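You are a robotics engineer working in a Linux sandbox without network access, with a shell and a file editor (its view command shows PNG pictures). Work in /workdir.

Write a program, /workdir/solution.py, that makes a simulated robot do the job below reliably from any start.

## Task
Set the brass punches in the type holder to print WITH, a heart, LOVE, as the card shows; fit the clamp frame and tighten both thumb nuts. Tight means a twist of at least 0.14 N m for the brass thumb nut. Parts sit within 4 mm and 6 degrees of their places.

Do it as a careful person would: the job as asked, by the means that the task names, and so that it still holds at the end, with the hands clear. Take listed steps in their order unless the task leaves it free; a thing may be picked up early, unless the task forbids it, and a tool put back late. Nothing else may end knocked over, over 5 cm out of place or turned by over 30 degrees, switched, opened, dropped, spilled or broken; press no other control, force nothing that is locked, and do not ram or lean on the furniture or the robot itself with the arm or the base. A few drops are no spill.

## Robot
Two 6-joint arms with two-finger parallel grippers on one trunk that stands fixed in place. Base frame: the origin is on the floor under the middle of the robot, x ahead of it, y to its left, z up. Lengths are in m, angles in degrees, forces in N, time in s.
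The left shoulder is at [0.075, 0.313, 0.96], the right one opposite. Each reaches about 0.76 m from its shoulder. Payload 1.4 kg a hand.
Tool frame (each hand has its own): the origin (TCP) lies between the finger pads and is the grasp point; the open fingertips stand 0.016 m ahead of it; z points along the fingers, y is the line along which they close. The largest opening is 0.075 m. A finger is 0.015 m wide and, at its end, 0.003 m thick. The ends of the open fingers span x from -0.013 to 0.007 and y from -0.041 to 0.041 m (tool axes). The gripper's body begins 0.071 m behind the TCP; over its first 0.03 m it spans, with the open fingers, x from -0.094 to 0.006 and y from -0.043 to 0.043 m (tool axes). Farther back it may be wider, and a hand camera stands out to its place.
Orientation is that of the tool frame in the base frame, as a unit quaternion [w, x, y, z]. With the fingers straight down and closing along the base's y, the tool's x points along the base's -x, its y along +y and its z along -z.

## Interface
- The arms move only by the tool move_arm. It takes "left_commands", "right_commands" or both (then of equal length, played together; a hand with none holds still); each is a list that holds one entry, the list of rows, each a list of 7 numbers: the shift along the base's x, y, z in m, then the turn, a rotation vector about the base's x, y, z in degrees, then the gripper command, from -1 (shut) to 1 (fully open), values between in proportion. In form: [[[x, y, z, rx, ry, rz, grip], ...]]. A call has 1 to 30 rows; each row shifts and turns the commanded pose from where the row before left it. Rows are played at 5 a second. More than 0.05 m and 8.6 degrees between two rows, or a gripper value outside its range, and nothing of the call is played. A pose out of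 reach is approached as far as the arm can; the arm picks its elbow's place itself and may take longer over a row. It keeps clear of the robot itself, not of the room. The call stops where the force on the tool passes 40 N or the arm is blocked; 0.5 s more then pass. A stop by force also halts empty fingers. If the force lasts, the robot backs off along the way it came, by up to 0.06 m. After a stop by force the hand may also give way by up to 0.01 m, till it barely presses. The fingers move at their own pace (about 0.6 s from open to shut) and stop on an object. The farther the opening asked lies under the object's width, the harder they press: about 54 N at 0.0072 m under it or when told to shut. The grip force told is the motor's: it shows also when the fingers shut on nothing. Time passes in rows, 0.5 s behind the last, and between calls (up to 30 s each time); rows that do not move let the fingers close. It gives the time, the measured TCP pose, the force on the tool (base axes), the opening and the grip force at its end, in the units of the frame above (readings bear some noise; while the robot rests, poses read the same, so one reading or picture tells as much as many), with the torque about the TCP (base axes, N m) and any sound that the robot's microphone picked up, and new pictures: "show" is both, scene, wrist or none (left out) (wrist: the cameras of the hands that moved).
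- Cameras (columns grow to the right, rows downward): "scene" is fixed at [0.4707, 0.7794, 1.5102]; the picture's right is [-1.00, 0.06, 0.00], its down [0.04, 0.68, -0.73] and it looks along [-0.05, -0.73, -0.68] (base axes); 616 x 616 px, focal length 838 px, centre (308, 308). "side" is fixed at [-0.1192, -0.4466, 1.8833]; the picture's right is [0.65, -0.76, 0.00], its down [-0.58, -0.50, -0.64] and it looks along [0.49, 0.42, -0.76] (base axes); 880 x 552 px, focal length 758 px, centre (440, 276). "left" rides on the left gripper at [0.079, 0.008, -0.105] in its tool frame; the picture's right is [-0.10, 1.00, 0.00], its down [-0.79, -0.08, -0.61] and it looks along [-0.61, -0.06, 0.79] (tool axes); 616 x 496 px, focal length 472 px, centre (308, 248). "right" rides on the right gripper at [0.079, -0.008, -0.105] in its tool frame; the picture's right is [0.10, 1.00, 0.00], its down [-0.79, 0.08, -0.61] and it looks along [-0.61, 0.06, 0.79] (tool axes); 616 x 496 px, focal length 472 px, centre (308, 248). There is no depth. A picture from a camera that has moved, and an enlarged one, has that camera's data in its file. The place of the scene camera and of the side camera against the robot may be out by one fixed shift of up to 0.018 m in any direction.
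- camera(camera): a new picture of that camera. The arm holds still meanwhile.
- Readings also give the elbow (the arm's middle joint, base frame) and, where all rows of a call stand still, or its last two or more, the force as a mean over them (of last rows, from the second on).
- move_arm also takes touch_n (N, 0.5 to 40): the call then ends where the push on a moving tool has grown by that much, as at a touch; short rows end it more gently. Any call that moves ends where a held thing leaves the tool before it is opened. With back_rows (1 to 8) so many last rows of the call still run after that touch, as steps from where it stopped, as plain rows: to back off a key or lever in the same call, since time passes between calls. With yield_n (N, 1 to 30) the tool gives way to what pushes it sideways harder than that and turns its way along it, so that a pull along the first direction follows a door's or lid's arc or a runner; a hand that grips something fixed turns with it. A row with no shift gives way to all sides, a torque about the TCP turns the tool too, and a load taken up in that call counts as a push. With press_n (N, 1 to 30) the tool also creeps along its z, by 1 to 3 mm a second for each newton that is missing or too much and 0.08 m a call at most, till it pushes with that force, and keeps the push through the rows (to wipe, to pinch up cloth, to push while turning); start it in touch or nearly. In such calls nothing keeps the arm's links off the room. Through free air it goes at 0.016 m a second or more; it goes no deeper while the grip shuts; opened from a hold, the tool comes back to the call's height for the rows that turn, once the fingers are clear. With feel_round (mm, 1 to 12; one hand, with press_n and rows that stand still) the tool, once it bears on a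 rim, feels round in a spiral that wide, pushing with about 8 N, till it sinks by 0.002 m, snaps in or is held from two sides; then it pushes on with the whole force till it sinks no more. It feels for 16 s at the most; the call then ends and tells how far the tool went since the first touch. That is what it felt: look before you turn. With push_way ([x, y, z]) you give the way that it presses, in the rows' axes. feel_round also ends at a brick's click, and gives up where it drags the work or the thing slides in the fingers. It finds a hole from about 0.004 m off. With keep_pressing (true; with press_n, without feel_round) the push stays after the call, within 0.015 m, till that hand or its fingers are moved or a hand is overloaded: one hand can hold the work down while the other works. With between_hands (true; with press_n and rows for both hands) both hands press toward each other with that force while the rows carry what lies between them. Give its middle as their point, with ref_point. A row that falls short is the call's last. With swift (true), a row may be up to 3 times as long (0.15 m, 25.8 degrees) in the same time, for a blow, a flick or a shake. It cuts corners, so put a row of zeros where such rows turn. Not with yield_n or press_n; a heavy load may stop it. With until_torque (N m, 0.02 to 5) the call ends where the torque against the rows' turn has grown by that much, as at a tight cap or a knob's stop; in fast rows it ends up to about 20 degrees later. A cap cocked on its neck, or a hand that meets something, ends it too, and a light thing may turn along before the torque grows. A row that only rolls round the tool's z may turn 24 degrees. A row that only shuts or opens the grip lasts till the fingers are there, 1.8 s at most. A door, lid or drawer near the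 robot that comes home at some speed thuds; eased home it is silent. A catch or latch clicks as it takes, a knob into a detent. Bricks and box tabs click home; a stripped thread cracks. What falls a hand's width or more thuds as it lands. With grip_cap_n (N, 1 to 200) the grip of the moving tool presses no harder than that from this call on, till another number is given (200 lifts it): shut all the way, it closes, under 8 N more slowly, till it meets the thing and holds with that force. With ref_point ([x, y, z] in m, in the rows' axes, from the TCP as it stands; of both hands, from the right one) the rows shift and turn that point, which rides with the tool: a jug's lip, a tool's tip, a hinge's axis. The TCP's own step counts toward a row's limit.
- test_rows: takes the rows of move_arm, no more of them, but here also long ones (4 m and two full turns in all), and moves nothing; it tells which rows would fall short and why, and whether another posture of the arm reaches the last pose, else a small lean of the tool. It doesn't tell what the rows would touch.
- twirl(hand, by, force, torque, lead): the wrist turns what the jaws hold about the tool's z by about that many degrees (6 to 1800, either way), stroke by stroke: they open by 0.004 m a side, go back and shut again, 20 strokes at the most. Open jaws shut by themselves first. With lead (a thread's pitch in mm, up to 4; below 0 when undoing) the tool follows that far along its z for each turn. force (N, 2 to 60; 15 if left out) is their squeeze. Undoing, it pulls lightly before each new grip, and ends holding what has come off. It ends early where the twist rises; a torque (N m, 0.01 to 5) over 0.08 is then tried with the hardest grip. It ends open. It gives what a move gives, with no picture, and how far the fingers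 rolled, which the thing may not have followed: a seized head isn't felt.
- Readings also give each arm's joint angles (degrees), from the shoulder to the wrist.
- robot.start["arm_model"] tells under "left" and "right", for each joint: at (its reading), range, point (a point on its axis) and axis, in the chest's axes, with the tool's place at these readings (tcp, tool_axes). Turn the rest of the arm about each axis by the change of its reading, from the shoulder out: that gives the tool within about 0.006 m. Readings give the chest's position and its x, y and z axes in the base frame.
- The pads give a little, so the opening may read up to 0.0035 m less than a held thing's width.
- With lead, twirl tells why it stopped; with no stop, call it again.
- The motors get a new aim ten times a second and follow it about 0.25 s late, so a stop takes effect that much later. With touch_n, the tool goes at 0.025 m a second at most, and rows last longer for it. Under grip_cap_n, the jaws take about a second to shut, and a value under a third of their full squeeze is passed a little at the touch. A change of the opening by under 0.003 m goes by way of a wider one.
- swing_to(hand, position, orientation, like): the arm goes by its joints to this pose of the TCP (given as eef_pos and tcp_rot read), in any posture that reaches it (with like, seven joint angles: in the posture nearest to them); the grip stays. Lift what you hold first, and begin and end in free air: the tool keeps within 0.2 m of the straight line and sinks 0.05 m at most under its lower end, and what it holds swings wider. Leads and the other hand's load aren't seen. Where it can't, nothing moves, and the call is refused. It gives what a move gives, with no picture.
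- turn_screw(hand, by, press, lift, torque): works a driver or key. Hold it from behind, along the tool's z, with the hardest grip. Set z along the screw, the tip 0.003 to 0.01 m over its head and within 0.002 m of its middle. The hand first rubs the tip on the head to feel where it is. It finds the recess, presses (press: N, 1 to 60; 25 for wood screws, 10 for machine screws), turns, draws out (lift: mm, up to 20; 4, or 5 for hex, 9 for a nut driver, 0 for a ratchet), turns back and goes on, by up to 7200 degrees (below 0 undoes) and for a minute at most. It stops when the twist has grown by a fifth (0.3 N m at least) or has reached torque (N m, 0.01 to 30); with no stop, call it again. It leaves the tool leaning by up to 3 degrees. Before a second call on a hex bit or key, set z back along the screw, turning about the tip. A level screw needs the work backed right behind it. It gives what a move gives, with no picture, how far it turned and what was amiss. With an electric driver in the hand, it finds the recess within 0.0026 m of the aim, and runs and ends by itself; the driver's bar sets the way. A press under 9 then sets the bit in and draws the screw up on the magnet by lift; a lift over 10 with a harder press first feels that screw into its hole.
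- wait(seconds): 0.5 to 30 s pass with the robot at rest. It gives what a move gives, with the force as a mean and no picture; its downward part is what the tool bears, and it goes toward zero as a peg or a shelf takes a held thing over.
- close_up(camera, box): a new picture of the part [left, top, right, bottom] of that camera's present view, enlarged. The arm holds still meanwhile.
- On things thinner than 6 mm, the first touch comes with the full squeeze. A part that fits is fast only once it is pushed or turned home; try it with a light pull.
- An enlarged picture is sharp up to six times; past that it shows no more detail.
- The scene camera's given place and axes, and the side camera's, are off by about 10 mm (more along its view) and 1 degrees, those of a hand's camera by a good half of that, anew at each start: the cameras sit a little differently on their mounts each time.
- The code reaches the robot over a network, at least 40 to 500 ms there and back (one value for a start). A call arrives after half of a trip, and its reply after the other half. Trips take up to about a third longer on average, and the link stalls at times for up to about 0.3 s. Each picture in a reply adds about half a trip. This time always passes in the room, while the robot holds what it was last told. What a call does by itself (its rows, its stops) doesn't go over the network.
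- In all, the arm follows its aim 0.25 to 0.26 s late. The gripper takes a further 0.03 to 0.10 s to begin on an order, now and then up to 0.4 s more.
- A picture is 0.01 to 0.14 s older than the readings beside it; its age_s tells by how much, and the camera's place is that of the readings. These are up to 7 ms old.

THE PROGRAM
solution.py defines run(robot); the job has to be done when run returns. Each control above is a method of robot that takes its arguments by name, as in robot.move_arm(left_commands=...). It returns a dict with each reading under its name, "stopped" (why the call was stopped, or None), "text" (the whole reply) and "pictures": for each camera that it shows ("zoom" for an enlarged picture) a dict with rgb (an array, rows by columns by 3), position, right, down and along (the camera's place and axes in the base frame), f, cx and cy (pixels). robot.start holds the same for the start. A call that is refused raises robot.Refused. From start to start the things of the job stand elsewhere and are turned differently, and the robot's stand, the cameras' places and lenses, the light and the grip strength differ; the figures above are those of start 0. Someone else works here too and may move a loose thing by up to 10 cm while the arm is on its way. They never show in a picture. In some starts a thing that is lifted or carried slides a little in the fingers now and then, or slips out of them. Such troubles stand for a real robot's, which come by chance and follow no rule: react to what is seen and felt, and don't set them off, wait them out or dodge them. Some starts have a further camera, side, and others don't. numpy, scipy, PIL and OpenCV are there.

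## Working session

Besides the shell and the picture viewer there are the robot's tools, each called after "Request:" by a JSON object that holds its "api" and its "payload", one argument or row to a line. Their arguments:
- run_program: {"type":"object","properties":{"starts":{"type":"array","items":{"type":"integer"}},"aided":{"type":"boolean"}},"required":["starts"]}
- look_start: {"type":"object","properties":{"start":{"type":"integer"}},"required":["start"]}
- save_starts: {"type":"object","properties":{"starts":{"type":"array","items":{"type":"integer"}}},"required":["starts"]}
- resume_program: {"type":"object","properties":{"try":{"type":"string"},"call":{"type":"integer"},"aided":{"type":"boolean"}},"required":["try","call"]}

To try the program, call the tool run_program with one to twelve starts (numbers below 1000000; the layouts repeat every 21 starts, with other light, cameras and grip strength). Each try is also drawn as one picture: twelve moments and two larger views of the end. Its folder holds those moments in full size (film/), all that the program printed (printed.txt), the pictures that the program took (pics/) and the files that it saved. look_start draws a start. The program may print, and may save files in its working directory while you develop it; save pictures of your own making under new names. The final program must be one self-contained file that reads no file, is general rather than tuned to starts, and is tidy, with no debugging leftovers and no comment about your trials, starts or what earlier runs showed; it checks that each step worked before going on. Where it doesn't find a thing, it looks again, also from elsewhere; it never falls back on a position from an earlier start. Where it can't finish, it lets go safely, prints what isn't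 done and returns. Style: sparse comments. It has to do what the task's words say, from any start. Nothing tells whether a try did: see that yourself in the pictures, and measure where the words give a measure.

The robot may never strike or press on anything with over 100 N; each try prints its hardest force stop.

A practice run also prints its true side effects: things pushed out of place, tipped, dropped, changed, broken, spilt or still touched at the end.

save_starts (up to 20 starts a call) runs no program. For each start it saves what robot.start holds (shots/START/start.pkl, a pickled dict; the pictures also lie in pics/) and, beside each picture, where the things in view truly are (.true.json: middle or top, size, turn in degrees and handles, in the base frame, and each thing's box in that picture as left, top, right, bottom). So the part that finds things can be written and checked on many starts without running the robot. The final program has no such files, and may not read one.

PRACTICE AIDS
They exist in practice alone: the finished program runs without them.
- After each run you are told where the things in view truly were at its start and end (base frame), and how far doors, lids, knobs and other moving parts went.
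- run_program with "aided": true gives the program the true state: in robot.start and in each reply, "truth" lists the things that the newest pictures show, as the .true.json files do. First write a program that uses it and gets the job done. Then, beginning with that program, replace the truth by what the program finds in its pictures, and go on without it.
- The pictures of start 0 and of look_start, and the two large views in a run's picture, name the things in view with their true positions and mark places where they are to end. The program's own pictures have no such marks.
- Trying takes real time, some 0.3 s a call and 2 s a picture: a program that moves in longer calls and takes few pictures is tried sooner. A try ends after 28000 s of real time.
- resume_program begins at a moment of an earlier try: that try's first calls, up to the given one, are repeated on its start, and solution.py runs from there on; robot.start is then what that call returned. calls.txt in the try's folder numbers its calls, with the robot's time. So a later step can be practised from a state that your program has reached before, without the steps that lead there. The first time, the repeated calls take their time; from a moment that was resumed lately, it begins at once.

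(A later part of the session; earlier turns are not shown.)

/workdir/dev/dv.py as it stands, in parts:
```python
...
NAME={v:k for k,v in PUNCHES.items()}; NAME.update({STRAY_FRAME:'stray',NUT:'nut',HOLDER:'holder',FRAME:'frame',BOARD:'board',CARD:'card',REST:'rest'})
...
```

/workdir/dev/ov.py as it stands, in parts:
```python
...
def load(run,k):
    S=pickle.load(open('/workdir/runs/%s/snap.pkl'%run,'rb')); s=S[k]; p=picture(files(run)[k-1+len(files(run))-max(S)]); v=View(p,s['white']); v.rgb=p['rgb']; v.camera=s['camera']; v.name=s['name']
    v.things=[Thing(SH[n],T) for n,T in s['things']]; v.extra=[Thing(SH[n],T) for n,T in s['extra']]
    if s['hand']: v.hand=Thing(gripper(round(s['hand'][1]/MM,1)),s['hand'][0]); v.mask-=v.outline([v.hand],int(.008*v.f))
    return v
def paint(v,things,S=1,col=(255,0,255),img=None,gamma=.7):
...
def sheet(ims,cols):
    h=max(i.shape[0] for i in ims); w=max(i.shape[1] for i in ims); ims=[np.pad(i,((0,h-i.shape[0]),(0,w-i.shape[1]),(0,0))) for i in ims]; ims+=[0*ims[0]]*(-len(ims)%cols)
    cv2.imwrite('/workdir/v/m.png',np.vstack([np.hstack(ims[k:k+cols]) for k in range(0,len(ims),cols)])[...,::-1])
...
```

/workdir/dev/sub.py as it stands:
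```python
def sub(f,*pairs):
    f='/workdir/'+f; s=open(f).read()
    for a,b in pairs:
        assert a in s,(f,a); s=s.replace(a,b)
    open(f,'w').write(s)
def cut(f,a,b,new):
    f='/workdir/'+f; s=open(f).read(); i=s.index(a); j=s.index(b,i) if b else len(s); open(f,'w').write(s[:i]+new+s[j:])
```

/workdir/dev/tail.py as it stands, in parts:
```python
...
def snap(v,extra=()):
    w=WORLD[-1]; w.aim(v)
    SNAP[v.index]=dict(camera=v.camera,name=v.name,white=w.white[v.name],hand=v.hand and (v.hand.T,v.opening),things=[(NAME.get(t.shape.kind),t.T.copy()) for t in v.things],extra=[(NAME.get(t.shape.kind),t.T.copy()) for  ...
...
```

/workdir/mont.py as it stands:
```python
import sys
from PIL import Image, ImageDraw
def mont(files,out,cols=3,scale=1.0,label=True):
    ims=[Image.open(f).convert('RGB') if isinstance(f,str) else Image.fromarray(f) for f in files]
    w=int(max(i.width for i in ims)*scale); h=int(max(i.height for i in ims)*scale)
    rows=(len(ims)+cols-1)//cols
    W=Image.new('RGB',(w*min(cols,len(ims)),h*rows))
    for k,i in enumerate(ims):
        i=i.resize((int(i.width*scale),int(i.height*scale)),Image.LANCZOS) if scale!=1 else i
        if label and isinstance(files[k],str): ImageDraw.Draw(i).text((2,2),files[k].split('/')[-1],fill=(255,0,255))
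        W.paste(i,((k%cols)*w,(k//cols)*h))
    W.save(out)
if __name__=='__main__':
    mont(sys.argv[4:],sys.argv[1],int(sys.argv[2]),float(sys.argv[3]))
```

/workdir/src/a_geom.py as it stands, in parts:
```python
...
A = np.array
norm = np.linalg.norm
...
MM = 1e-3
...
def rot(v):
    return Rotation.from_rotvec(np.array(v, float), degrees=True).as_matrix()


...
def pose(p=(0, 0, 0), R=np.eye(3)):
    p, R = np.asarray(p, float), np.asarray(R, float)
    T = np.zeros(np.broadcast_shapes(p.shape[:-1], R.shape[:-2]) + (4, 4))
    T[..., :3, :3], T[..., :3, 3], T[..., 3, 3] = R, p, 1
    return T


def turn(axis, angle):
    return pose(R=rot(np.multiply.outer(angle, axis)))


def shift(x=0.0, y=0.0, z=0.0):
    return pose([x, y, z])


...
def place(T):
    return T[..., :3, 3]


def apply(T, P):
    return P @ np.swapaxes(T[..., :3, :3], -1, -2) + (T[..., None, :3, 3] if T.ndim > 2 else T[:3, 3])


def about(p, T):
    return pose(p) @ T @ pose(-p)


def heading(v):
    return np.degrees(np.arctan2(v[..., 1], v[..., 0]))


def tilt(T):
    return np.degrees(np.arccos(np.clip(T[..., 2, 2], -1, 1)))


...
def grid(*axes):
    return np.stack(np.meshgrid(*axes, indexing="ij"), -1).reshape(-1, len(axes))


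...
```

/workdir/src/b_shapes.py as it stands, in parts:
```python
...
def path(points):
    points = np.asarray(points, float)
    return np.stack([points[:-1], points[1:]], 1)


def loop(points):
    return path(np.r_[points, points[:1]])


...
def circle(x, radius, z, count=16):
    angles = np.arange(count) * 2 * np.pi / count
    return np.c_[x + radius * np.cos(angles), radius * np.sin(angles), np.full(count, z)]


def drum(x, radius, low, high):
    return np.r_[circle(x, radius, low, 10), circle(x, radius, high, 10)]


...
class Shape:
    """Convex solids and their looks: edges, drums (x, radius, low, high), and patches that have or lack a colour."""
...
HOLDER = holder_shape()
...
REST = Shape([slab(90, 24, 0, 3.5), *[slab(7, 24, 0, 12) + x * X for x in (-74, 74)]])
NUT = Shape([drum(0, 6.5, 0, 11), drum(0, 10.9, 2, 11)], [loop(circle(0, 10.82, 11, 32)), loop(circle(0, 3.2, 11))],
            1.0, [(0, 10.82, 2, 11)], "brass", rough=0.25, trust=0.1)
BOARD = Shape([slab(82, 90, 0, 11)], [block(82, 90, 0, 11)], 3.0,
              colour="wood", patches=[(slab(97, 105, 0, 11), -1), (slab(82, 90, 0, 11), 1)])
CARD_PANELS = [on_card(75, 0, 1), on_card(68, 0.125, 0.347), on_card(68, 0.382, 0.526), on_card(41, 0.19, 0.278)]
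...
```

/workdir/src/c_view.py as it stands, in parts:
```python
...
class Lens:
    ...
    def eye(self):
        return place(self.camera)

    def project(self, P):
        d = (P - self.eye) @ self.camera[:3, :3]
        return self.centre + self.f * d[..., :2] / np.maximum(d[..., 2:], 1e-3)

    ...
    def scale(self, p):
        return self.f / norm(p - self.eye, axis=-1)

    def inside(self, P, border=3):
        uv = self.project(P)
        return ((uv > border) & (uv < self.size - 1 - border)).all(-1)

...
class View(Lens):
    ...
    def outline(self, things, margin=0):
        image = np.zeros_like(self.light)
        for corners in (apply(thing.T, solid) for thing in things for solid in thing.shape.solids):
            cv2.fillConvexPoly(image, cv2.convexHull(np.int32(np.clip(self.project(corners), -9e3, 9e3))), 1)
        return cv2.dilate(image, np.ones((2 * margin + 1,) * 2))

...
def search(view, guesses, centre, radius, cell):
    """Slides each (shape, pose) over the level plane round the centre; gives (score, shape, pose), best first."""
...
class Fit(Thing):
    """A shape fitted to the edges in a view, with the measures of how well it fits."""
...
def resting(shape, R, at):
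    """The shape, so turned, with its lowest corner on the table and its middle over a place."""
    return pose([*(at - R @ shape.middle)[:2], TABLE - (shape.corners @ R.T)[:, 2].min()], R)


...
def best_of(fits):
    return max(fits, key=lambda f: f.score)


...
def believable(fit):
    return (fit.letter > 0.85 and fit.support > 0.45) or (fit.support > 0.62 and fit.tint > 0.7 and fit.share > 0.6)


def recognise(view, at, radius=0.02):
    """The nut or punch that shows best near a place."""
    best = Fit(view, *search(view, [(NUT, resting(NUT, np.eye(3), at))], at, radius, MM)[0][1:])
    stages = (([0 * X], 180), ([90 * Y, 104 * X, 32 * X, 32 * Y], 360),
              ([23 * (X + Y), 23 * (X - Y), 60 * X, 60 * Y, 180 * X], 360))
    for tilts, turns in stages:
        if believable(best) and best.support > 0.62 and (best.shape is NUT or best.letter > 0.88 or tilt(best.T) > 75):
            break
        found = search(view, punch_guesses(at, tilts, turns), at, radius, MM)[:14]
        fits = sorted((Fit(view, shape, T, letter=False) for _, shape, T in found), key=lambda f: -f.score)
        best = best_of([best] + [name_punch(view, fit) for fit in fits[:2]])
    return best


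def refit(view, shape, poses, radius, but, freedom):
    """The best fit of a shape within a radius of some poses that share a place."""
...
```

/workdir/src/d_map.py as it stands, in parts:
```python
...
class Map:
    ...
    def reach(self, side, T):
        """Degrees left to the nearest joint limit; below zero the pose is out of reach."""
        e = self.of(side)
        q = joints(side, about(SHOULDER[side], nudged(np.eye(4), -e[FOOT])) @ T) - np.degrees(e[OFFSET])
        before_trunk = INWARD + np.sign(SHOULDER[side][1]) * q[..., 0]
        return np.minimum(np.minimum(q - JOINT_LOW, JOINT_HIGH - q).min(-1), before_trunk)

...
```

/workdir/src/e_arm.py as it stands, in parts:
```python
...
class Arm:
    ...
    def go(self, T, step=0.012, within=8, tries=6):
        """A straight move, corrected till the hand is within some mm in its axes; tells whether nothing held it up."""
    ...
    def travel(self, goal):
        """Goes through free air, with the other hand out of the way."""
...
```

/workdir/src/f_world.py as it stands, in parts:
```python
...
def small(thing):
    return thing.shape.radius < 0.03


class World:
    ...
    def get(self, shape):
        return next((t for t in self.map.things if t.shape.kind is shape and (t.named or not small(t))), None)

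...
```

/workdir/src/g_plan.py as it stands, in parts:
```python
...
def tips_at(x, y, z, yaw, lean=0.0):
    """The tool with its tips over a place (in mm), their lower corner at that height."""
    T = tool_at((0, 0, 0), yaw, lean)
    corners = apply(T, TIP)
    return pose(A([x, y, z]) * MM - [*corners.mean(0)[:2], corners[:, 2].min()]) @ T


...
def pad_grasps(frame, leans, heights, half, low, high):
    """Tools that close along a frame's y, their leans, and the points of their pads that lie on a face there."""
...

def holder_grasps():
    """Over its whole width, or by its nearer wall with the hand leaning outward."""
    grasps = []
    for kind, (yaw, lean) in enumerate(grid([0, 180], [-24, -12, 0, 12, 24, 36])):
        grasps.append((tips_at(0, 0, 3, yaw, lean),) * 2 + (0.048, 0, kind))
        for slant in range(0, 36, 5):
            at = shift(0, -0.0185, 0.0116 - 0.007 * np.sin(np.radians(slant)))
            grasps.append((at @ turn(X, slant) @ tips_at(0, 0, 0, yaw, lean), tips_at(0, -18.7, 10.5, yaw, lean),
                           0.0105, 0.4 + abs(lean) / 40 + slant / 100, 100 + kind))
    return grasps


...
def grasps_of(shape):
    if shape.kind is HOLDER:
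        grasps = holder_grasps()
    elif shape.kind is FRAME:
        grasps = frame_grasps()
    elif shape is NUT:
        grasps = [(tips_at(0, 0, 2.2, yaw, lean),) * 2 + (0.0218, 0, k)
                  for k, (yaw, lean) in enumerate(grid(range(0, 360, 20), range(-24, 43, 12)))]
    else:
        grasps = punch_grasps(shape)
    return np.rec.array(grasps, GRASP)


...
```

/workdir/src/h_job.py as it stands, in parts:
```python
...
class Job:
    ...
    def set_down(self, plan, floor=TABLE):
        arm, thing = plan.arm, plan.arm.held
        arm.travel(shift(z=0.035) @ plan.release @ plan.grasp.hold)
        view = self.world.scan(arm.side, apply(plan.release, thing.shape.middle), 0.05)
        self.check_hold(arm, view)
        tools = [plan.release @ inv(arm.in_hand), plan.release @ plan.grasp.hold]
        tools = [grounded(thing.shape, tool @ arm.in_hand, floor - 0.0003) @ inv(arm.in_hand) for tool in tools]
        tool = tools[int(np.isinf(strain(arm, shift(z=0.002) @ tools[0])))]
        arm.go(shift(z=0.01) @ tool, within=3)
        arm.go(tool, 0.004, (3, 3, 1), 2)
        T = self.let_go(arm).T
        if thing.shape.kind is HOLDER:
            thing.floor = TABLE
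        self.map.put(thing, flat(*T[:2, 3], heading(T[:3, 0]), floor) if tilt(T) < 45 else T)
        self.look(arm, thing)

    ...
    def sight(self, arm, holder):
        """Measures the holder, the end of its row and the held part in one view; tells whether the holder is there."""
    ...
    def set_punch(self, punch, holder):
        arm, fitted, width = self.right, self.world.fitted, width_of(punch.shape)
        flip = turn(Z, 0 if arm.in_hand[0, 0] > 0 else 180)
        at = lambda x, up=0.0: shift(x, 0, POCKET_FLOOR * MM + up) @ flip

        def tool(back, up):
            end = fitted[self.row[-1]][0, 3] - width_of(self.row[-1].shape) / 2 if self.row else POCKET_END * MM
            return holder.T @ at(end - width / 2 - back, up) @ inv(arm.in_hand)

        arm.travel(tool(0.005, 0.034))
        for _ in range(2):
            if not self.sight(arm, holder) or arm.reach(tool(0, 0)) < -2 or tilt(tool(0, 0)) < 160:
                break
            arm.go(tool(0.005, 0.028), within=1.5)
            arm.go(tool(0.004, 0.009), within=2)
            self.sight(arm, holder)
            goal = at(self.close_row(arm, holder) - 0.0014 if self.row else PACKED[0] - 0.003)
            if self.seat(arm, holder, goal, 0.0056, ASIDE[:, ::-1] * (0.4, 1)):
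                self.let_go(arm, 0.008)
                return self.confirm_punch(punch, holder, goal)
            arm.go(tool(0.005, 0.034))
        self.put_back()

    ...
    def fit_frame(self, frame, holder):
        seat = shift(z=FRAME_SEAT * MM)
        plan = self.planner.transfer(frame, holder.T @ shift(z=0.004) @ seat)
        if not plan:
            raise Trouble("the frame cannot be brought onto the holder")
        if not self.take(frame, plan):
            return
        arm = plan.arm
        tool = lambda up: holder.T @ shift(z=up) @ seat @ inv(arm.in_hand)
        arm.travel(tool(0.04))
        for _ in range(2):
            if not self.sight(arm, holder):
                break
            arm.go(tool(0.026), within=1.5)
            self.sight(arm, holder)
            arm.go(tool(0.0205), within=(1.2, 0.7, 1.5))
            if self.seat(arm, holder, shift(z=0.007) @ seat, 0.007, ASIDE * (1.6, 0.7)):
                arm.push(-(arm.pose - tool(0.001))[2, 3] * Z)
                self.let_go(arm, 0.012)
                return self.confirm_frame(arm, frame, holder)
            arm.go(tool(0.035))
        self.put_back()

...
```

View /workdir/v/m.png

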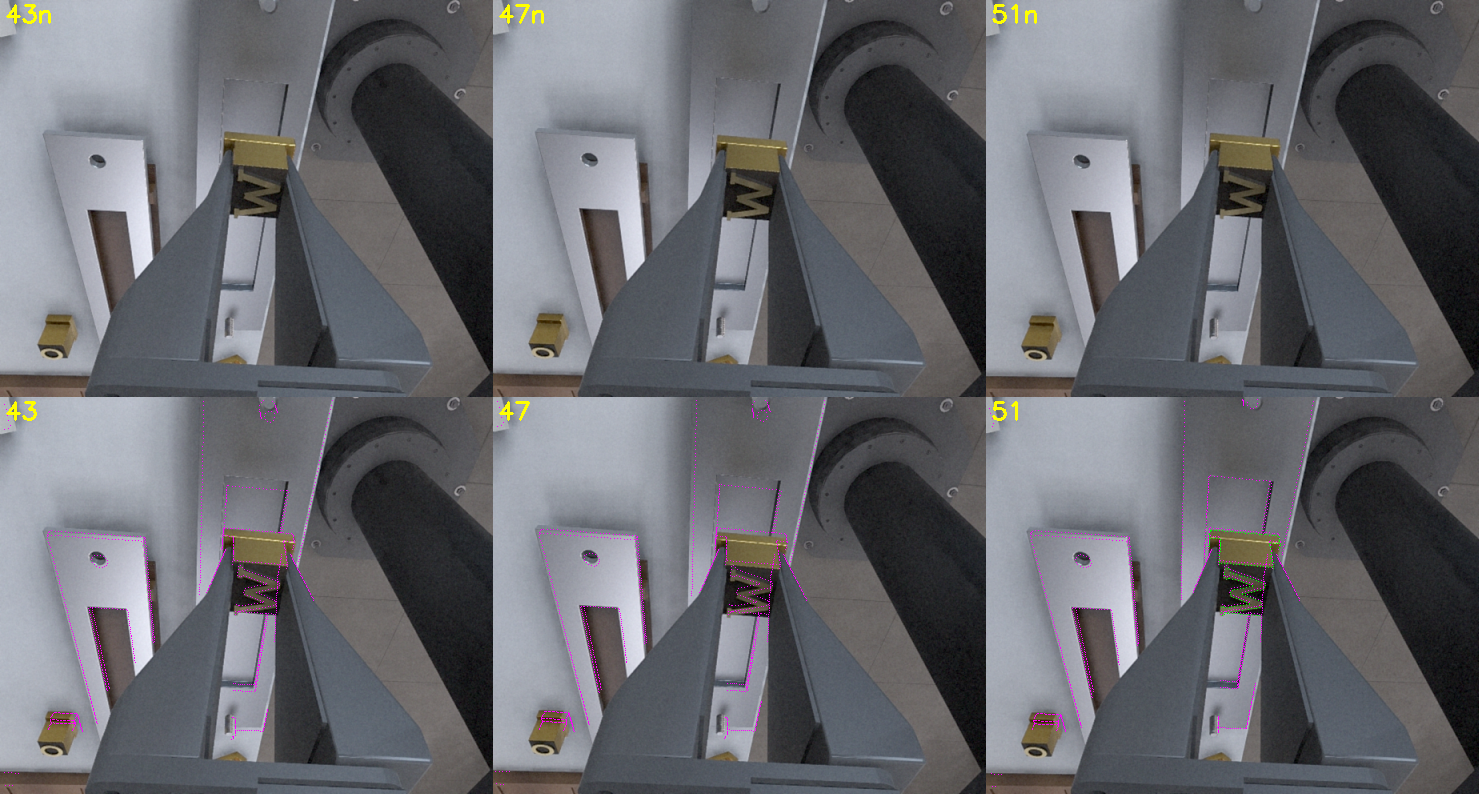

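```bash
cd /workdir && cat dev/ov.py; sed -n '/^def snap/,$p' dev/tail.py; for f in runs/03[124]_start*/trace.txt; do echo -n "${f:14:4}:"; grep "saw r holder" $f | awk '{print $(NF-6)}' | sort -n | awk '{a[NR]=$1} END{printf "%s/%s/%s m", a[1],a[3],a[int(NR/2)]}'; echo -n "$(grep -c 'miss r holder' $f)  "; done
```

```text
"ov.py RUN scale cols idx... : pictures (index = pN of the trace) with the map drawn over them -> v/m.png"
import sys; sys.path[:0]=['/workdir/dev']
from dv import *
SH={v:k for k,v in NAME.items()}
def files(run): return [f for f in sorted(glob.glob('/workdir/runs/%s/pics/*.png'%run),key=lambda f:int(f.split('/')[-1].split('_')[0])) if '/000_' not in f]
def load(run,k):
    S=pickle.load(open('/workdir/runs/%s/snap.pkl'%run,'rb')); s=S[k]; p=picture(files(run)[k-1+len(files(run))-max(S)]); v=View(p,s['white']); v.rgb=p['rgb']; v.camera=s['camera']; v.name=s['name']
    v.things=[Thing(SH[n],T) for n,T in s['things']]; v.extra=[Thing(SH[n],T) for n,T in s['extra']]
    if s['hand']: v.hand=Thing(gripper(round(s['hand'][1]/MM,1)),s['hand'][0]); v.mask-=v.outline([v.hand],int(.008*v.f))
    return v
def paint(v,things,S=1,col=(255,0,255),img=None,gamma=.7):
    if img is None: img=cv2.resize(np.uint8(255*(v.rgb/255)**gamma),None,fx=S,fy=S,interpolation=cv2.INTER_CUBIC if S>=1 else cv2.INTER_AREA)
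    for t in things:
        if not hasattr(t.shape,'dots'): continue
        P=apply(t.T,t.shape.edges(apply(inv(t.T),v.eye))[0])
        if t is not v.hand: P=P[v.shows(P,next((q for q in v.things if q.shape is t.shape and norm(q.middle-t.middle)<.015),t))]
        for u in (v.project(P)+.5)*S-.5:
            if abs(u).max()<1e4: cv2.circle(img,(int(round(u[0])),int(round(u[1]))),int(S>1.4),col,-1)
    return img
def sheet(ims,cols):
    h=max(i.shape[0] for i in ims); w=max(i.shape[1] for i in ims); ims=[np.pad(i,((0,h-i.shape[0]),(0,w-i.shape[1]),(0,0))) for i in ims]; ims+=[0*ims[0]]*(-len(ims)%cols)
    cv2.imwrite('/workdir/v/m.png',np.vstack([np.hstack(ims[k:k+cols]) for k in range(0,len(ims),cols)])[...,::-1])
if __name__=='__main__':
    run,S,cols=sys.argv[1],float(sys.argv[2]),int(sys.argv[3]); ims=[]
    for k in sys.argv[4:]:
        v=load(run,int(k.rstrip('n'))); im=paint(v,[] if k[-1]=='n' else v.things+[v.hand]*bool(v.hand),S)
        if k[-1]!='n': paint(v,v.extra,S,(0,255,0),im)
        cv2.putText(im,k,(5,22),0,.8,(255,255,0),2); ims.append(im)
    sheet(ims,cols)
def snap(v,extra=()):
    w=WORLD[-1]; w.aim(v)
    SNAP[v.index]=dict(camera=v.camera,name=v.name,white=w.white[v.name],hand=v.hand and (v.hand.T,v.opening),things=[(NAME.get(t.shape.kind),t.T.copy()) for t in v.things],extra=[(NAME.get(t.shape.kind),t.T.copy()) for t in extra])
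def _viewed(v,s,*a,**k): v.index=NPIC[0]; snap(v)
wrap(World,'view',after=_viewed)
wrap(World,'scan',after=lambda v,s,*a,**k: snap(v))
wrap(World,'measure',after=lambda r,s,v,*a,**k: snap(v,[s.last_fit]))
23/t:0.50/0.59/0.74 m0  25/t:0.56/0.63/0.81 m0  27/t:0.62/0.66/0.84 m0  30/t:0.59/0.70/0.79 m0  33/t:0.65/0.66/0.82 m1  37/t:0.59/0.63/0.83 m0  1022:0.51/0.52/0.60 m0  1023:0.60/0.62/0.78 m0  1026:0.50/0.79/0.71 m0  21/t:0.53/0.56/0.78 m1  24/t:0.58/0.61/0.75 m1  26/t:0.60/0.64/0.80 m0  28/t:0.60/0.68/0.80 m0  29/t:0.56/0.62/0.79 m0  31/t:0.48/0.49/0.73 m1  32/t:0.60/0.64/0.81 m0  34/t:0.51/0.57/0.73 m0  38/t:0.63/0.66/0.80 m0  1024:0.48/0.50/0.82 m7  1029:0.63/0.66/0.78 m0  22/t:0.51/0.70/0.81 m0  35/t:0.58/0.64/0.84 m0  36/t:0.53/0.61/0.78 m0  39/t:0.51/0.57/0.77 m2  40/t:0.53/0.56/0.69 m0  41/t:0.58/0.60/0.72 m0  45/t:0.52/0.67/0.83 m1  47/t:0.71/0.74/0.84 m0  50/t:0.59/0.63/0.81 m0  52/t:0.51/0.56/0.80 m1  
```

```bash
cd /workdir && cat > dev/sup.py <<'E'
import sys,re; sys.path[:0]=['/workdir/dev']
from ov import *
rng=np.random.default_rng(0); fr=A([.05,.05,.001,.01,.01,.2])
for run in sys.argv[1:]:
    ks=[int(m[1]) for l in open('/workdir/runs/%s/trace.txt'%run) if (m:=re.search(r' p(\d+) +\d+ +(saw|miss) r holder',l))]
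    ks=[k for k in ks if k>38][:7]; out=[]
    for k in ks:
        v=load(run,k); h=next(t for t in v.things if t.shape is HOLDER); T=h.T
        def sup(T):
            f=refit(v,HOLDER,[about(apply(T,HOLDER.middle),turn(Z,2*j))@T for j in (0,1,-1,2,-2)],.01,h,fr); return f.support,norm(place(f.T)-place(T))*1e3
        a=sup(T); b=[]
        for _ in range(5):
            ang=rng.uniform(0,6.28); d=rng.uniform(.03,.1)*A([np.cos(ang),np.sin(ang),0])
            if abs(d[0])>.016: b.append(sup(pose(d)@T)[0])
        out.append('%.2f(%.0f)|%.2f'%(*a,max(b,default=0)))
    print(run,*out)
E
python dev/sup.py 034_start39 034_start40 034_start52 032_start31 034_start47 032_start34
```

```text
034_start39 0.54(4)|0.27 0.53(4)|0.31 0.34(11)|0.33 0.57(0)|0.15 0.71(0)|0.27 0.73(0)|0.17 0.64(0)|0.27
034_start40 0.60(0)|0.30 0.53(0)|0.23 0.71(0)|0.14 0.72(0)|0.19 0.77(0)|0.32 0.77(0)|0.28 0.78(0)|0.23
034_start52 0.74(0)|0.39 0.82(0)|0.34 0.84(0)|0.30 0.81(0)|0.46 0.83(0)|0.28 0.83(0)|0.46 0.76(0)|0.34
032_start31 0.61(4)|0.72 0.59(0)|0.37 0.50(0)|0.23 0.51(0)|0.51 0.58(0)|0.50 0.58(2)|0.23 0.68(0)|0.50
034_start47 0.80(0)|0.17 0.88(0)|0.23 0.93(0)|0.12 0.88(0)|0.37 0.84(0)|0.29 0.88(0)|0.41 0.90(0)|0.33
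032_start34 0.63(0)|0.22 0.70(0)|0.39 0.70(0)|0.34 0.74(0)|0.33 0.74(0)|0.37 0.72(0)|0.24 0.64(0)|0.40
```

```bash
cd /workdir && cat dev/dv.py | head -20; grep -n "def best_of" -A4 src/c_view.py; cat > dev/sup2.py <<'E'
import sys,re; sys.path[:0]=['/workdir/dev']
from ov import *
import dv
rng=np.random.default_rng(0); fr=A([.05,.05,.0012,.012,.012,.2])
def variant(v,h,T,kind):
    poses=[about(apply(T,HOLDER.middle),turn(Z,2*j))@T for j in (0,1,-1,2,-2)]; radius=.012; cell=MM
    if kind=='now': return refit(v,HOLDER,poses,radius,h,fr)
    steel=v.steel
    if kind in('notint','both'): v.steel=0*steel+.5
    st=[t for _,_,t in search(v,[(HOLDER,P) for P in poses],apply(T,HOLDER.middle),radius,cell)[:2]]; v.steel=steel
    if kind=='both': st=st[:1]+[t for _,_,t in search(v,[(HOLDER,P) for P in poses],apply(T,HOLDER.middle),radius,cell)[:1]]
    fits=[Fit(v,HOLDER,S,.002,h,freedom=fr) for S in st+[T]]
    return max(fits,key=lambda f:f.support-.35 and (f.support-.35)*f.length/max(f.support,.01))
res=collections.defaultdict(list)
for run in sys.argv[1:]:
    ks=[int(m[1]) for l in open('/workdir/runs/%s/trace.txt'%run) if (m:=re.search(r' p(\d+) +\d+ +saw r holder',l))]
    ks=[k for k in ks if k>38][:8]
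    for k in ks:
        v=load(run,k); h=next(t for t in v.things if t.shape is HOLDER); T0=h.T
        for _ in range(2):
            T=pose(np.r_[rng.uniform(-.005,.005,2),0])@about(place(T0),turn(Z,rng.uniform(-1,1)))@T0
            for kind in('now','edge','notint','both'):
                f=variant(v,h,T,kind); e=norm((place(f.T)-place(T0))[:2])*1e3
                res[kind].append((f.support>.47 and e<2,f.support>.47 and e>=2))
print({k:(np.sum(r,0).tolist(),len(r)) for k,r in res.items()})
E
export OMP_NUM_THREADS=1; python dev/sup2.py 034_start39 034_start40 032_start31 032_start34 & python dev/sup2.py 034_start52 034_start41 032_start1022 034_start36 032_start24; wait
```

```text
import sys,json,glob,pickle,time,os
sys.path[:0]=['/workdir']
from mont import mont
def build(*extra):
    return ''.join(open(f).read() for f in sorted(glob.glob('/workdir/src/*.py'))+list(extra))
exec(compile(build(),'sol','exec'))
np.set_printoptions(linewidth=200,suppress=True,precision=4)
def picture(f):
    d=json.load(open(f.replace('.png','.json'))); d['rgb']=cv2.imread(f)[...,::-1].copy(); return d
def dataset(run):
    "list of dict(file,cam,tag,reading,truth) for runs made with dev/x5.py"
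    log=pickle.load(open(run+'/log.pkl','rb')); S={k:(c,t) for k,c,t in log[-1][1]}
    fs=[f for f in sorted(glob.glob(run+'/pics/*.png')) if '/000_' not in f]; out=[]; T={}; last=None
    for c in log[:-1]:
        for t in c[2].get('truth',[]): T[(t['name'],round(t['centre'][1],2) if 'nut' in t['name'] else 0)]=t
    for k,c in enumerate(log[:-1]):
        if 'left_eef_pos' in c[2]: last=c[2]
        if k in S: out.append(dict(file=fs[len(out)],cam=S[k][0],tag=S[k][1],reading=last,zoom=c[0]=='close_up'))
    return out,list(T.values())
def rd(r,h):
251:def best_of(fits):
252-    return max(fits, key=lambda f: f.score)
253-
254-
255-def polished(view, fit, but=None):
{'now': ([52, 5], 64), 'edge': ([52, 5], 64), 'notint': ([56, 3], 64), 'both': ([52, 5], 64)}
{'now': ([76, 0], 80), 'edge': ([76, 1], 80), 'notint': ([74, 2], 80), 'both': ([74, 1], 80)}
```

```bash
cd /workdir && python - <<'E'
import sys; sys.path[:0]=['/workdir/dev']
from sub import sub
sub('src/h_job.py',
("""        arm.travel(tool(0.005, 0.034))
        for _ in range(2):
            if not self.sight(arm, holder) or arm.reach(tool(0, 0)) < -2 or tilt(tool(0, 0)) < 160:
                break
""","""        for viewpoint in ((0.005, 0.034), (0.025, 0.04), (-0.012, 0.055)):
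            arm.travel(tool(*viewpoint))
            if not self.sight(arm, holder):
                continue
            if arm.reach(tool(0, 0)) < -2 or tilt(tool(0, 0)) < 160:
                break
"""),
("""        arm.travel(tool(0.04))
        for _ in range(2):
            if not self.sight(arm, holder):
                break
""","""        for height in (0.04, 0.055, 0.034):
            arm.travel(tool(height))
            if not self.sight(arm, holder):
                continue
"""))
E
grep "CHAOS\|SLIPPED\|TROUBLE\| TAKE \|FAILED\|PUT BACK\|  frame\|##" runs/034_start1024/trace.txt | cut -c1-175 | awk '/CHAOS/{n=5} n>0{print; n--}' | head -50
```

```text
 57 p32     89 CHAOS drop holder [419.4 -99.5 810.7] yaw -90.2 tilt 4.0
 58 p32     91    ## move_arm None ["right hand out of reach, approached as far as the arm can: row 1 (row 1: the arm can't take that pose from this posture; short by 0.0 m an
 59 p32     92 TROUBLE the right hand lost what it held
 59 p32     92 SLIPPED/RECOVER right holder op 0.00
153 p82    299 TROUBLE a part is nowhere to be seen
324 p147   624 CHAOS drop W [ 449.  -165.   800.6] yaw -81.4 tilt 0.3
326 p147   626 TROUBLE the right hand lost what it held
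326 p147   626 SLIPPED/RECOVER right W op 0.00
338 p154   636 TAKE W? [ 521.9 -170.9  770.7] yaw -14.1 tilt 89.8 right lean 36 slant 12 w18.0 sp34 k179946 c1.34 -> [ 503.  -237.   762.8] yaw 90.0 tilt 15.3
341 p156   651 TAKE holder [408.2 -88.1 760. ] yaw -80.4 tilt 0.0 right lean 12 slant 0 w48.0 sp60 k7 c0.02 -> [ 404. -116.  760.] yaw -90.0 tilt 0.0
696 p210  1200 CHAOS drop O [413.8  49.4 780.5] yaw 149.5 tilt 1.0
703 p210  1208    ## move_arm stopped in row 2 (left hand): the force on the tool passed its limit at 42 N (the readings are from after the stop); the commanded pose is now th
704 p210  1209    ## move_arm None ['stops so far: 1, the hardest at 42 N']
705 p210  1212    ## move_arm None ['stops so far: 1, the hardest at 42 N']
706 p210  1214    ## move_arm None ['stops so far: 1, the hardest at 42 N']
720 p213  1238 CHAOS drop O [403.4 -79.  801.1] yaw 90.2 tilt 0.3
721 p213  1239    ## move_arm None ['stops so far: 1, the hardest at 42 N']
722 p213  1240    ## move_arm None ['stops so far: 1, the hardest at 42 N']
722 p213  1240 TROUBLE the right hand lost what it held
722 p213  1240 SLIPPED/RECOVER right O op 0.00
854 p240  1444 CHAOS drop frame [ 404.1 -113.8  813.2] yaw -89.9 tilt 0.3
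855 p240  1445    ## move_arm None ['stops so far: 1, the hardest at 42 N']
856 p240  1446    ## move_arm None ['stops so far: 1, the hardest at 42 N']
856 p240  1446 TROUBLE the right hand lost what it held
856 p240  1446 SLIPPED/RECOVER right frame op 0.00
871 p243  1464 CHAOS drop nut [ 425.  -215.1  807.6] yaw 19.4 tilt 0.2
872 p243  1465    ## move_arm None ['stops so far: 1, the hardest at 42 N']
873 p243  1466    ## move_arm None ['stops so far: 1, the hardest at 42 N']
873 p243  1466 TROUBLE the right hand lost what it held
873 p243  1466 SLIPPED/RECOVER right nut op 0.00
887 p246  1483 CHAOS drop nut [ 435.5 -218.5  811.8] yaw 9.3 tilt 0.1
888 p246  1484    ## move_arm None ['stops so far: 1, the hardest at 42 N']
889 p246  1485    ## move_arm None ['stops so far: 1, the hardest at 42 N']
889 p246  1485 TROUBLE the right hand lost what it held
889 p246  1485 SLIPPED/RECOVER right nut op 0.00
```

```bash
cd /workdir && awk '$1>=694 && $1<=708' runs/034_start1024/trace.txt | grep -v "stops so far\|saw . holder\|board" | cut -c1-200; awk '$1>=884 && $1<=935' runs/034_start1024/trace.txt | grep -v "stops so far\|saw . holder\|board\|card\|CK" | cut -c1-170 | head -24; python - <<'E'
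import pickle
L,_=pickle.load(open('/workdir/runs/034_start1024/log.pkl','rb'))
for r in L[::-1]:
    t=[(t['centre'],t['tilt']) for t in r[2].get('truth') or [] if 'nut' in t['name']]
    if len(t)>1: print(t); break
E
```

```text
695 p210  1198   saw l frame [491.6 -38.  772. ] yaw -85.7 tilt 0.0 d [ 0. -0.  0.] sup 0.68 tint 0.73 let 0.00 sh 0.59
695 p210  1198   miss l holder
695 p210  1198   hold True d [ 1.7  0.  -1.4] [-0.  -1.8  0.1] sup 0.80 let 0.95 sh 0.65
696 p210  1200 CHAOS drop O [413.8  49.4 780.5] yaw 149.5 tilt 1.0
703 p210  1208     go False n 8 err [-2.2 -1.3  8.2] 1.2 F [-0.  1. 14.] 
704 p210  1209     go False n 1 err [-4.8  1.3 11. ] 1.6 F [-2.  4. 34.] 
706 p210  1214     go False n 1 err [ -1.4   2.1 -10.8] 1.0 F [ 1.  0. -2.] 
707 p211  1214   saw l O [413.3  44.5 759.9] yaw 150.5 tilt 0.0 d [ 3.5 -5.7 -0.1] sup 0.80 tint 0.89 let 0.94 sh 1.00
707 p211  1214 CK 707
707 p211  1214 TAKE O [413.3  44.5 759.9] yaw 150.5 tilt 0.0 right lean 0 slant 0 w18.0 sp30 k-181 c0.01 
884 p246  1478     go True n 4 err [-0.1  0.2 -0.3] 0.2 F [-2.  0. -1.] 
886 p246  1481     push [ 0.  0. 28.] 1 F [ 1. -0. -3.] in holder [108.2  53.2  26.8] [-0.2  0.2 89.9]
886 p246  1481   took op 20.40
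887 p246  1483 CHAOS drop nut [ 435.5 -218.5  811.8] yaw 9.3 tilt 0.1
889 p246  1485 TROUBLE the right hand lost what it held
889 p246  1485 SLIPPED/RECOVER right nut op 0.00
890 p246  1486     go True n 1 err [0.3 0.4 0.8] 0.2 F [ 1. -0. -1.] 
893 p248  1488   miss r nut
893 p248  1488   NEW r nut [ 449.1 -215.8  760. ] yaw 3.4 tilt 0.0 d [ 0.3 -0.1 -0.8] sup 0.75 tint 0.95 let 0.00 sh 1.00
893 p248  1488 TAKE nut [ 423.7 -214.9  780.9] yaw 1.8 tilt 1.1 right lean 1 slant 0 w21.8 sp34 k14 c0.18 
895 p249  1495   miss r nut
896 p250  1495   miss r nut
899 p252  1502   NOT TAKEN op 33.40
899 p252  1502 TAKE nut [ 449.2 -215.9  760. ] yaw 3.1 tilt 0.0 right lean 0 slant 0 w21.8 sp34 k2 c0.00 
903 p254  1516     go True n 1 err [-0.2  0.9  1.2] 0.3 F [-5. -1.  1.] 
909 p254  1523     go True n 6 err [-0.3  0.2  0.5] 0.1 F [1. 2. 1.] 
911 p254  1526     push [ 0.  0. 28.] 1 F [ 2.  2. -2.] in holder [102.2  44.5  24.4] [-0.6  0.4 93. ]
911 p254  1526   took op 20.60
913 p255  1528   hold True d [-0.2 -0.1  0.1] [ 0.   0.8 -0. ] sup 0.93 let 0.00 sh 0.64
915 p255  1531     go True n 2 err [ 0.3 -0.   0.4] 0.2 F [ 1. -1.  2.] in holder [100.2   0.3  36.6] [ -0.   -0.1 113.9]
916 p256  1531   hold True d [ 0. -0. -0.] [ 0.   0.1 -0. ] sup 0.95 let 0.00 sh 0.64
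918 p256  1533     go True n 2 err [-0.3 -0.1  0. ] 0.1 F [ 0.  0. -1.] in holder [100.3  -0.3  31.7] [ -0.1   0.  113.8]
919 p256  1535     push [-0. -0. -6.] 1 F [-1.  0.  1.] in holder [100.9   0.2  27.3] [ -0.1  -0.3 113.7]
920 p256  1540     follow {'until_torque': 0.22} None err [0.7 0.9 1.1] left 1 F [4. 2. 1.] [-0.12, 0.2, 0.1] op 20.60 in holder [99.1  0.9 26. ] [  0.5   0.7 -14.7]
[([0.393, -0.21, 0.792], 0), ([0.425, -0.218, 0.77], 90)]
```

```bash
cd /workdir && sed -n '/^def resting/,/^def name_punch/p' src/c_view.py; python - <<'E'
import sys; sys.path[:0]=['/workdir/dev']
from sub import sub
sub('src/b_shapes.py',
("""NUT = Shape([drum(0, 6.5, 0, 11), drum(0, 10.9, 2, 11)], [loop(circle(0, 10.82, 11, 32)), loop(circle(0, 3.2, 11))],
            1.0, [(0, 10.82, 2, 11)], "brass", rough=0.25, trust=0.1)
""","""NUT = Shape([drum(0, 6.5, 0, 11), drum(0, 10.9, 2, 11)],
            [loop(circle(0, radius, z, 32)) for radius, z in ((10.82, 11), (3.2, 11), (10.82, 2), (6.5, 0), (3.2, 0))],
            1.0, [(0, 10.82, 2, 11)], "brass", rough=0.25, trust=0.1)
"""))
sub('src/c_view.py',
("""    best = Fit(view, *search(view, [(NUT, resting(NUT, np.eye(3), at))], at, radius, MM)[0][1:])
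""","""    lying = [rot(yaw * Z) @ rot(90 * X) for yaw in range(0, 360, 15)]
    best = best_of(Fit(view, shape, T) for turns in ([np.eye(3)], lying)
                   for _, shape, T in search(view, [(NUT, resting(NUT, R, at)) for R in turns], at, radius, MM)[:3])
"""))
sub('src/g_plan.py',
("""        grasps = [(tips_at(0, 0, 2.2, yaw, lean),) * 2 + (0.0218, 0, k)
                  for k, (yaw, lean) in enumerate(grid(range(0, 360, 20), range(-24, 43, 12)))]
""","""        grasps = nut_grasps()
"""),
("""def holder_grasps():""","""def nut_grasps():
    \"\"\"Across its knurl: from above, or from the side for one that stands on edge.\"\"\"
    grasps = []
    for yaw in range(0, 360, 20):
        grasps += [(tips_at(0, 0, 2.2, yaw, lean),) * 2 + (0.0218, 0, 1000 * yaw + lean) for lean in range(-24, 43, 12)]
        tools, leans, costs, firm = pad_grasps(turn(Z, yaw), np.r_[-126:-47:6, 48:127:6], np.arange(3.5, 10, 3),
                                               0.005, 0.002, 0.011)
        grasps += [(tools[k], tools[k], 0.0218, costs[k], 1000 * yaw + leans[k]) for k in np.flatnonzero(firm)]
    return grasps


def holder_grasps():"""))
sub('src/h_job.py',
("""        arm.go(shift(z=0.01) @ tool, within=3)
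        arm.go(tool, 0.004, (3, 3, 1), 2)
""","""        if arm.go(shift(z=0.01) @ tool, within=3) or arm.force[2] < 10:
            arm.go(tool, 0.004, (3, 3, 1), 2)
"""))
E
cat > dev/nut1.py <<'E'
import sys,re; sys.path[:0]=['/workdir/dev']
from ov import *
run=sys.argv[1]; ims=[]; at=A([float(x) for x in sys.argv[2].split(',')]+[.772])
S=pickle.load(open('/workdir/runs/%s/snap.pkl'%run,'rb'))
for k in range(int(sys.argv[3]),int(sys.argv[4])):
    if k not in S: continue
    v=load(run,k)
    if not v.inside(at,40) or v.scale(at)<2200: continue
    v.things=[t for t in v.things if norm(t.middle-at)>.02]
    f=recognise(v,at); 
    flip=Fit(v,NUT,about(f.middle,turn(Z,180))@f.T)
    print(k,v.name,'%.0f'%v.scale(at),NAME[f.shape],(f.middle*1e3).round(),'tilt %.0f'%tilt(f.T),'ax %.0f'%heading(f.T[:3,2]),'sup %.2f tint %.2f sh %.2f sc %.3f flip %.3f'%(f.support,f.tint,f.share,f.score,flip.score),believable(f))
    u=v.project(f.middle).astype(int); h=int(.022*v.scale(at)); im=paint(v,[f],2); im=np.pad(im,((400,400),(400,400),(0,0)))[2*(u[1]-h)+400:2*(u[1]+h)+400,2*(u[0]-h)+400:2*(u[0]+h)+400]; ims.append(cv2.resize(im,(300,300)))
    if len(ims)>=10: break
sheet(ims,5)
E
python dev/nut1.py 034_start1024 .429,-.216 247 330
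```

```text
def resting(shape, R, at):
    """The shape, so turned, with its lowest corner on the table and its middle over a place."""
    return pose([*(at - R @ shape.middle)[:2], TABLE - (shape.corners @ R.T)[:, 2].min()], R)


def punch_guesses(at, tilts, turns):
    return [(PUNCHES[k], resting(PUNCHES[k], rot(yaw * Z) @ rot(t), at))
            for k in "ILTHNW" for t in tilts for yaw in range(0, turns, 10)]


def best_of(fits):
    return max(fits, key=lambda f: f.score)


def polished(view, fit, but=None):
    if fit.letter < 0.7 or fit.support > 0.8:
        return fit
    rocked = [fit.T @ shift(z=0.024) @ turn(axis, 9) @ shift(z=-0.024) for axis in (X, -X, Y, -Y)]
    return best_of([fit] + [Fit(view, fit.shape, T, but=but) for T in rocked])


def name_punch(view, fit):
248 right 5262 nut [ 449. -216.  767.] tilt 0 ax 28 sup 0.72 tint 0.95 sh 1.00 sc 0.110 flip 0.111 True
249 right 2477 nut [ 449. -216.  765.] tilt 1 ax -10 sup 0.72 tint 0.95 sh 0.96 sc 0.104 flip 0.105 True
250 right 4742 nut [ 449. -216.  767.] tilt 1 ax -37 sup 0.68 tint 0.96 sh 0.96 sc 0.098 flip 0.096 True
252 right 5104 nut [ 448. -217.  768.] tilt 1 ax -10 sup 0.71 tint 0.94 sh 1.00 sc 0.110 flip 0.110 True
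253 right 2879 nut [ 449. -216.  765.] tilt 0 ax -92 sup 0.72 tint 0.94 sh 1.00 sc 0.107 flip 0.107 True
254 right 5170 nut [ 449. -216.  766.] tilt 0 ax 99 sup 0.71 tint 0.96 sh 1.00 sc 0.107 flip 0.106 True
255 right 2474 nut [ 429. -202.  784.] tilt 94 ax -149 sup 0.97 tint 0.95 sh 0.33 sc 0.073 flip 0.056 False
256 right 2655 nut [ 417. -207.  786.] tilt 89 ax -154 sup 0.95 tint 0.97 sh 0.31 sc 0.075 flip 0.057 False
258 scene 3596 nut [ 435. -220.  774.] tilt 90 ax 0 sup 0.89 tint 0.88 sh 1.00 sc 0.111 flip 0.023 True
260 left 5191 nut [ 435. -218.  773.] tilt 90 ax -179 sup 0.80 tint 0.73 sh 0.81 sc 0.081 flip 0.015 True
```

View /workdir/v/m.png

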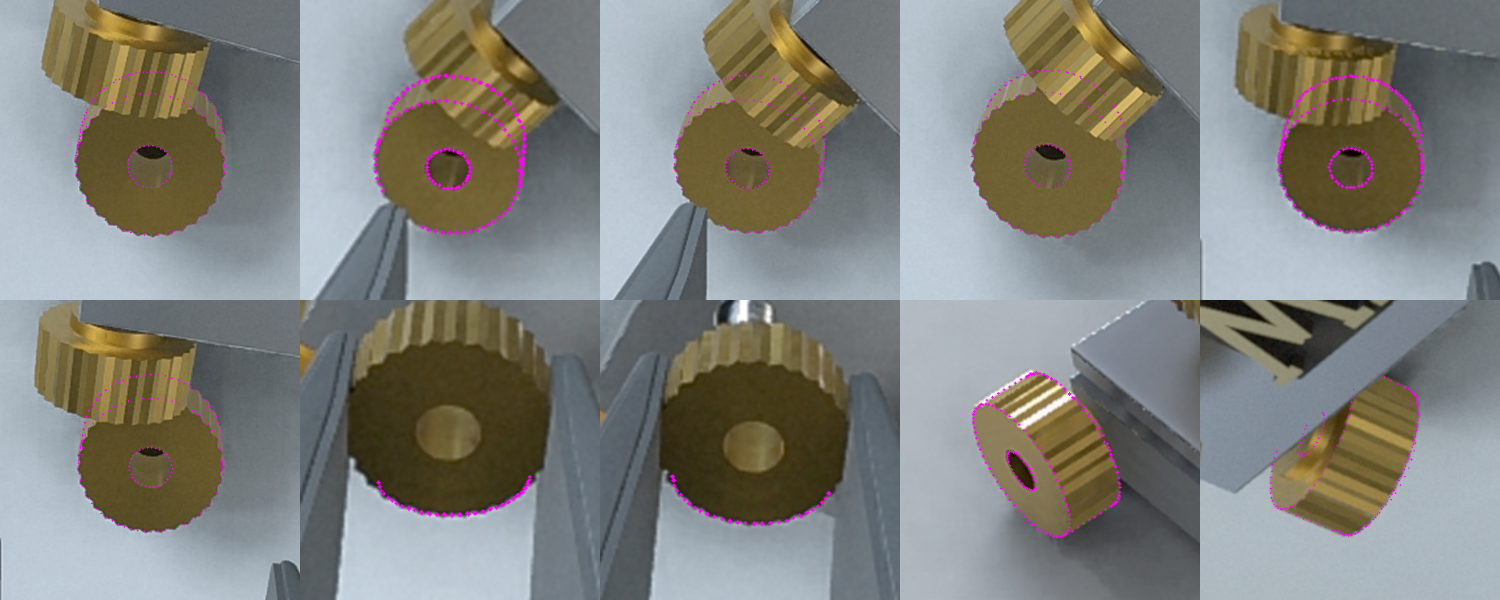

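```bash
cd /workdir && python - <<'E'
import sys; sys.path[:0]=['/workdir/dev']
from sub import sub
sub('src/c_view.py',
("""    lying = [rot(yaw * Z) @ rot(90 * X) for yaw in range(0, 360, 15)]
    best = best_of(Fit(view, shape, T) for turns in ([np.eye(3)], lying)
                   for _, shape, T in search(view, [(NUT, resting(NUT, R, at)) for R in turns], at, radius, MM)[:3])
""","""    best = find_nut(view, at, radius)
"""),
("""def recognise(view""","""def find_nut(view, at, radius):
    \"\"\"A nut that lies flat or, if that shows clearly better, stands on edge.\"\"\"
    on_edge = [rot(yaw * Z) @ rot(90 * X) for yaw in range(0, 360, 15)]
    lying, standing = (Fit(view, *search(view, [(NUT, resting(NUT, R, at)) for R in turns], at, radius, MM)[0][1:])
                       for turns in ([np.eye(3)], on_edge))
    standing = best_of([standing, Fit(view, NUT, standing.T @ about(0.0065 * Z, turn(X, 180)))])
    return standing if standing.support > 0.75 and standing.score > lying.score else lying


def recognise(view"""))
E
python dev/nut1.py 034_start1024 .429,-.216 257 400; cat > dev/rec1.py <<'E'
"recognise() on the zooms of the first survey: compare with what the run itself recorded"
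import sys,re; sys.path[:0]=['/workdir/dev']
from ov import *
for run in sys.argv[1:]:
    bad=[];n=0; sups=[]
    for l in open('/workdir/runs/%s/trace.txt'%run):
        m=re.search(r' p(\d+) +\d+ +NEW (.) (\w+)\?? \[(.*?)\] yaw \S+ tilt (\S+) .* sup (\S+)',l)
        if not m or m[3] in('board','holder','frame','card') or int(m[1])>45: continue
        v=load(run,int(m[1])); at=A(m[4].split(),float)*MM+.008*Z
        keep=[t for t in v.things if norm((t.middle-at)[:2])>.016]; v.things=keep
        v.mask=v.mask*(1-v.outline([t for t in keep if small(t)]))
        f=find_nut(v,at,.02); n+=1
        if m[3]=='nut': sups.append('%s>%.2f'%(m[6],f.support))
        if (m[3]=='nut')!=bool(believable(f)) or m[3]=='nut' and tilt(f.T)>20: bad.append((m[1],m[3],round(f.support,2),round(tilt(f.T))))
    print(run,n,bad,sups,flush=True)
E
export OMP_NUM_THREADS=1; python dev/rec1.py 034_start39 034_start40 034_start41 032_start31 034_start35 & python dev/rec1.py 034_start52 034_start47 034_start36 032_start24 034_start22; wait
```

```text
258 scene 3596 nut [ 435. -220.  774.] tilt 90 ax 0 sup 0.89 tint 0.88 sh 1.00 sc 0.111 flip 0.023 True
260 left 5191 nut [ 435. -218.  773.] tilt 90 ax -179 sup 0.80 tint 0.73 sh 0.81 sc 0.081 flip 0.015 True
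270 right 5119 E [ 411. -207.  775.] tilt 58 ax 77 sup 0.25 tint 0.93 sh 0.23 sc 0.041 flip 0.000 False
273 scene 3596 nut [ 435. -220.  774.] tilt 90 ax 0 sup 0.89 tint 0.88 sh 1.00 sc 0.111 flip 0.023 True
283 right 5127 T [ 416. -204.  768.] tilt 92 ax 130 sup 0.04 tint 0.82 sh 0.12 sc 0.037 flip 0.000 False
285 right 5191 nut [ 430. -223.  775.] tilt 90 ax 1 sup 0.86 tint 0.88 sh 0.68 sc 0.134 flip 0.052 True
287 scene 3596 nut [ 435. -220.  774.] tilt 90 ax 0 sup 0.88 tint 0.87 sh 1.00 sc 0.110 flip 0.023 True
289 left 5222 nut [ 434. -218.  773.] tilt 90 ax -179 sup 0.78 tint 0.70 sh 0.78 sc 0.082 flip 0.011 True
298 right 5163 H [ 411. -208.  772.] tilt 58 ax 4 sup 0.39 tint 0.86 sh 0.25 sc 0.030 flip 0.000 False
301 scene 3596 nut [ 435. -220.  774.] tilt 90 ax 0 sup 0.88 tint 0.87 sh 1.00 sc 0.110 flip 0.023 True
034_start52 14 [] ['0.98>0.98', '0.98>0.98']
034_start39 14 [] ['0.97>0.97', '0.98>0.97']
034_start47 14 [] ['0.97>0.97', '0.95>0.96']
034_start40 15 [] ['0.98>0.97', '0.93>0.94']
034_start36 14 [] ['0.86>0.87', '0.87>0.89']
034_start41 15 [] ['0.97>0.97', '0.94>0.94']
032_start24 14 [] ['0.97>0.97', '0.98>0.97']
032_start31 14 [] ['0.95>0.95', '0.99>0.99']
034_start22 14 [] ['0.93>0.94', '0.94>0.95']
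034_start35 14 [] ['0.98>0.97', '0.95>0.95']
```

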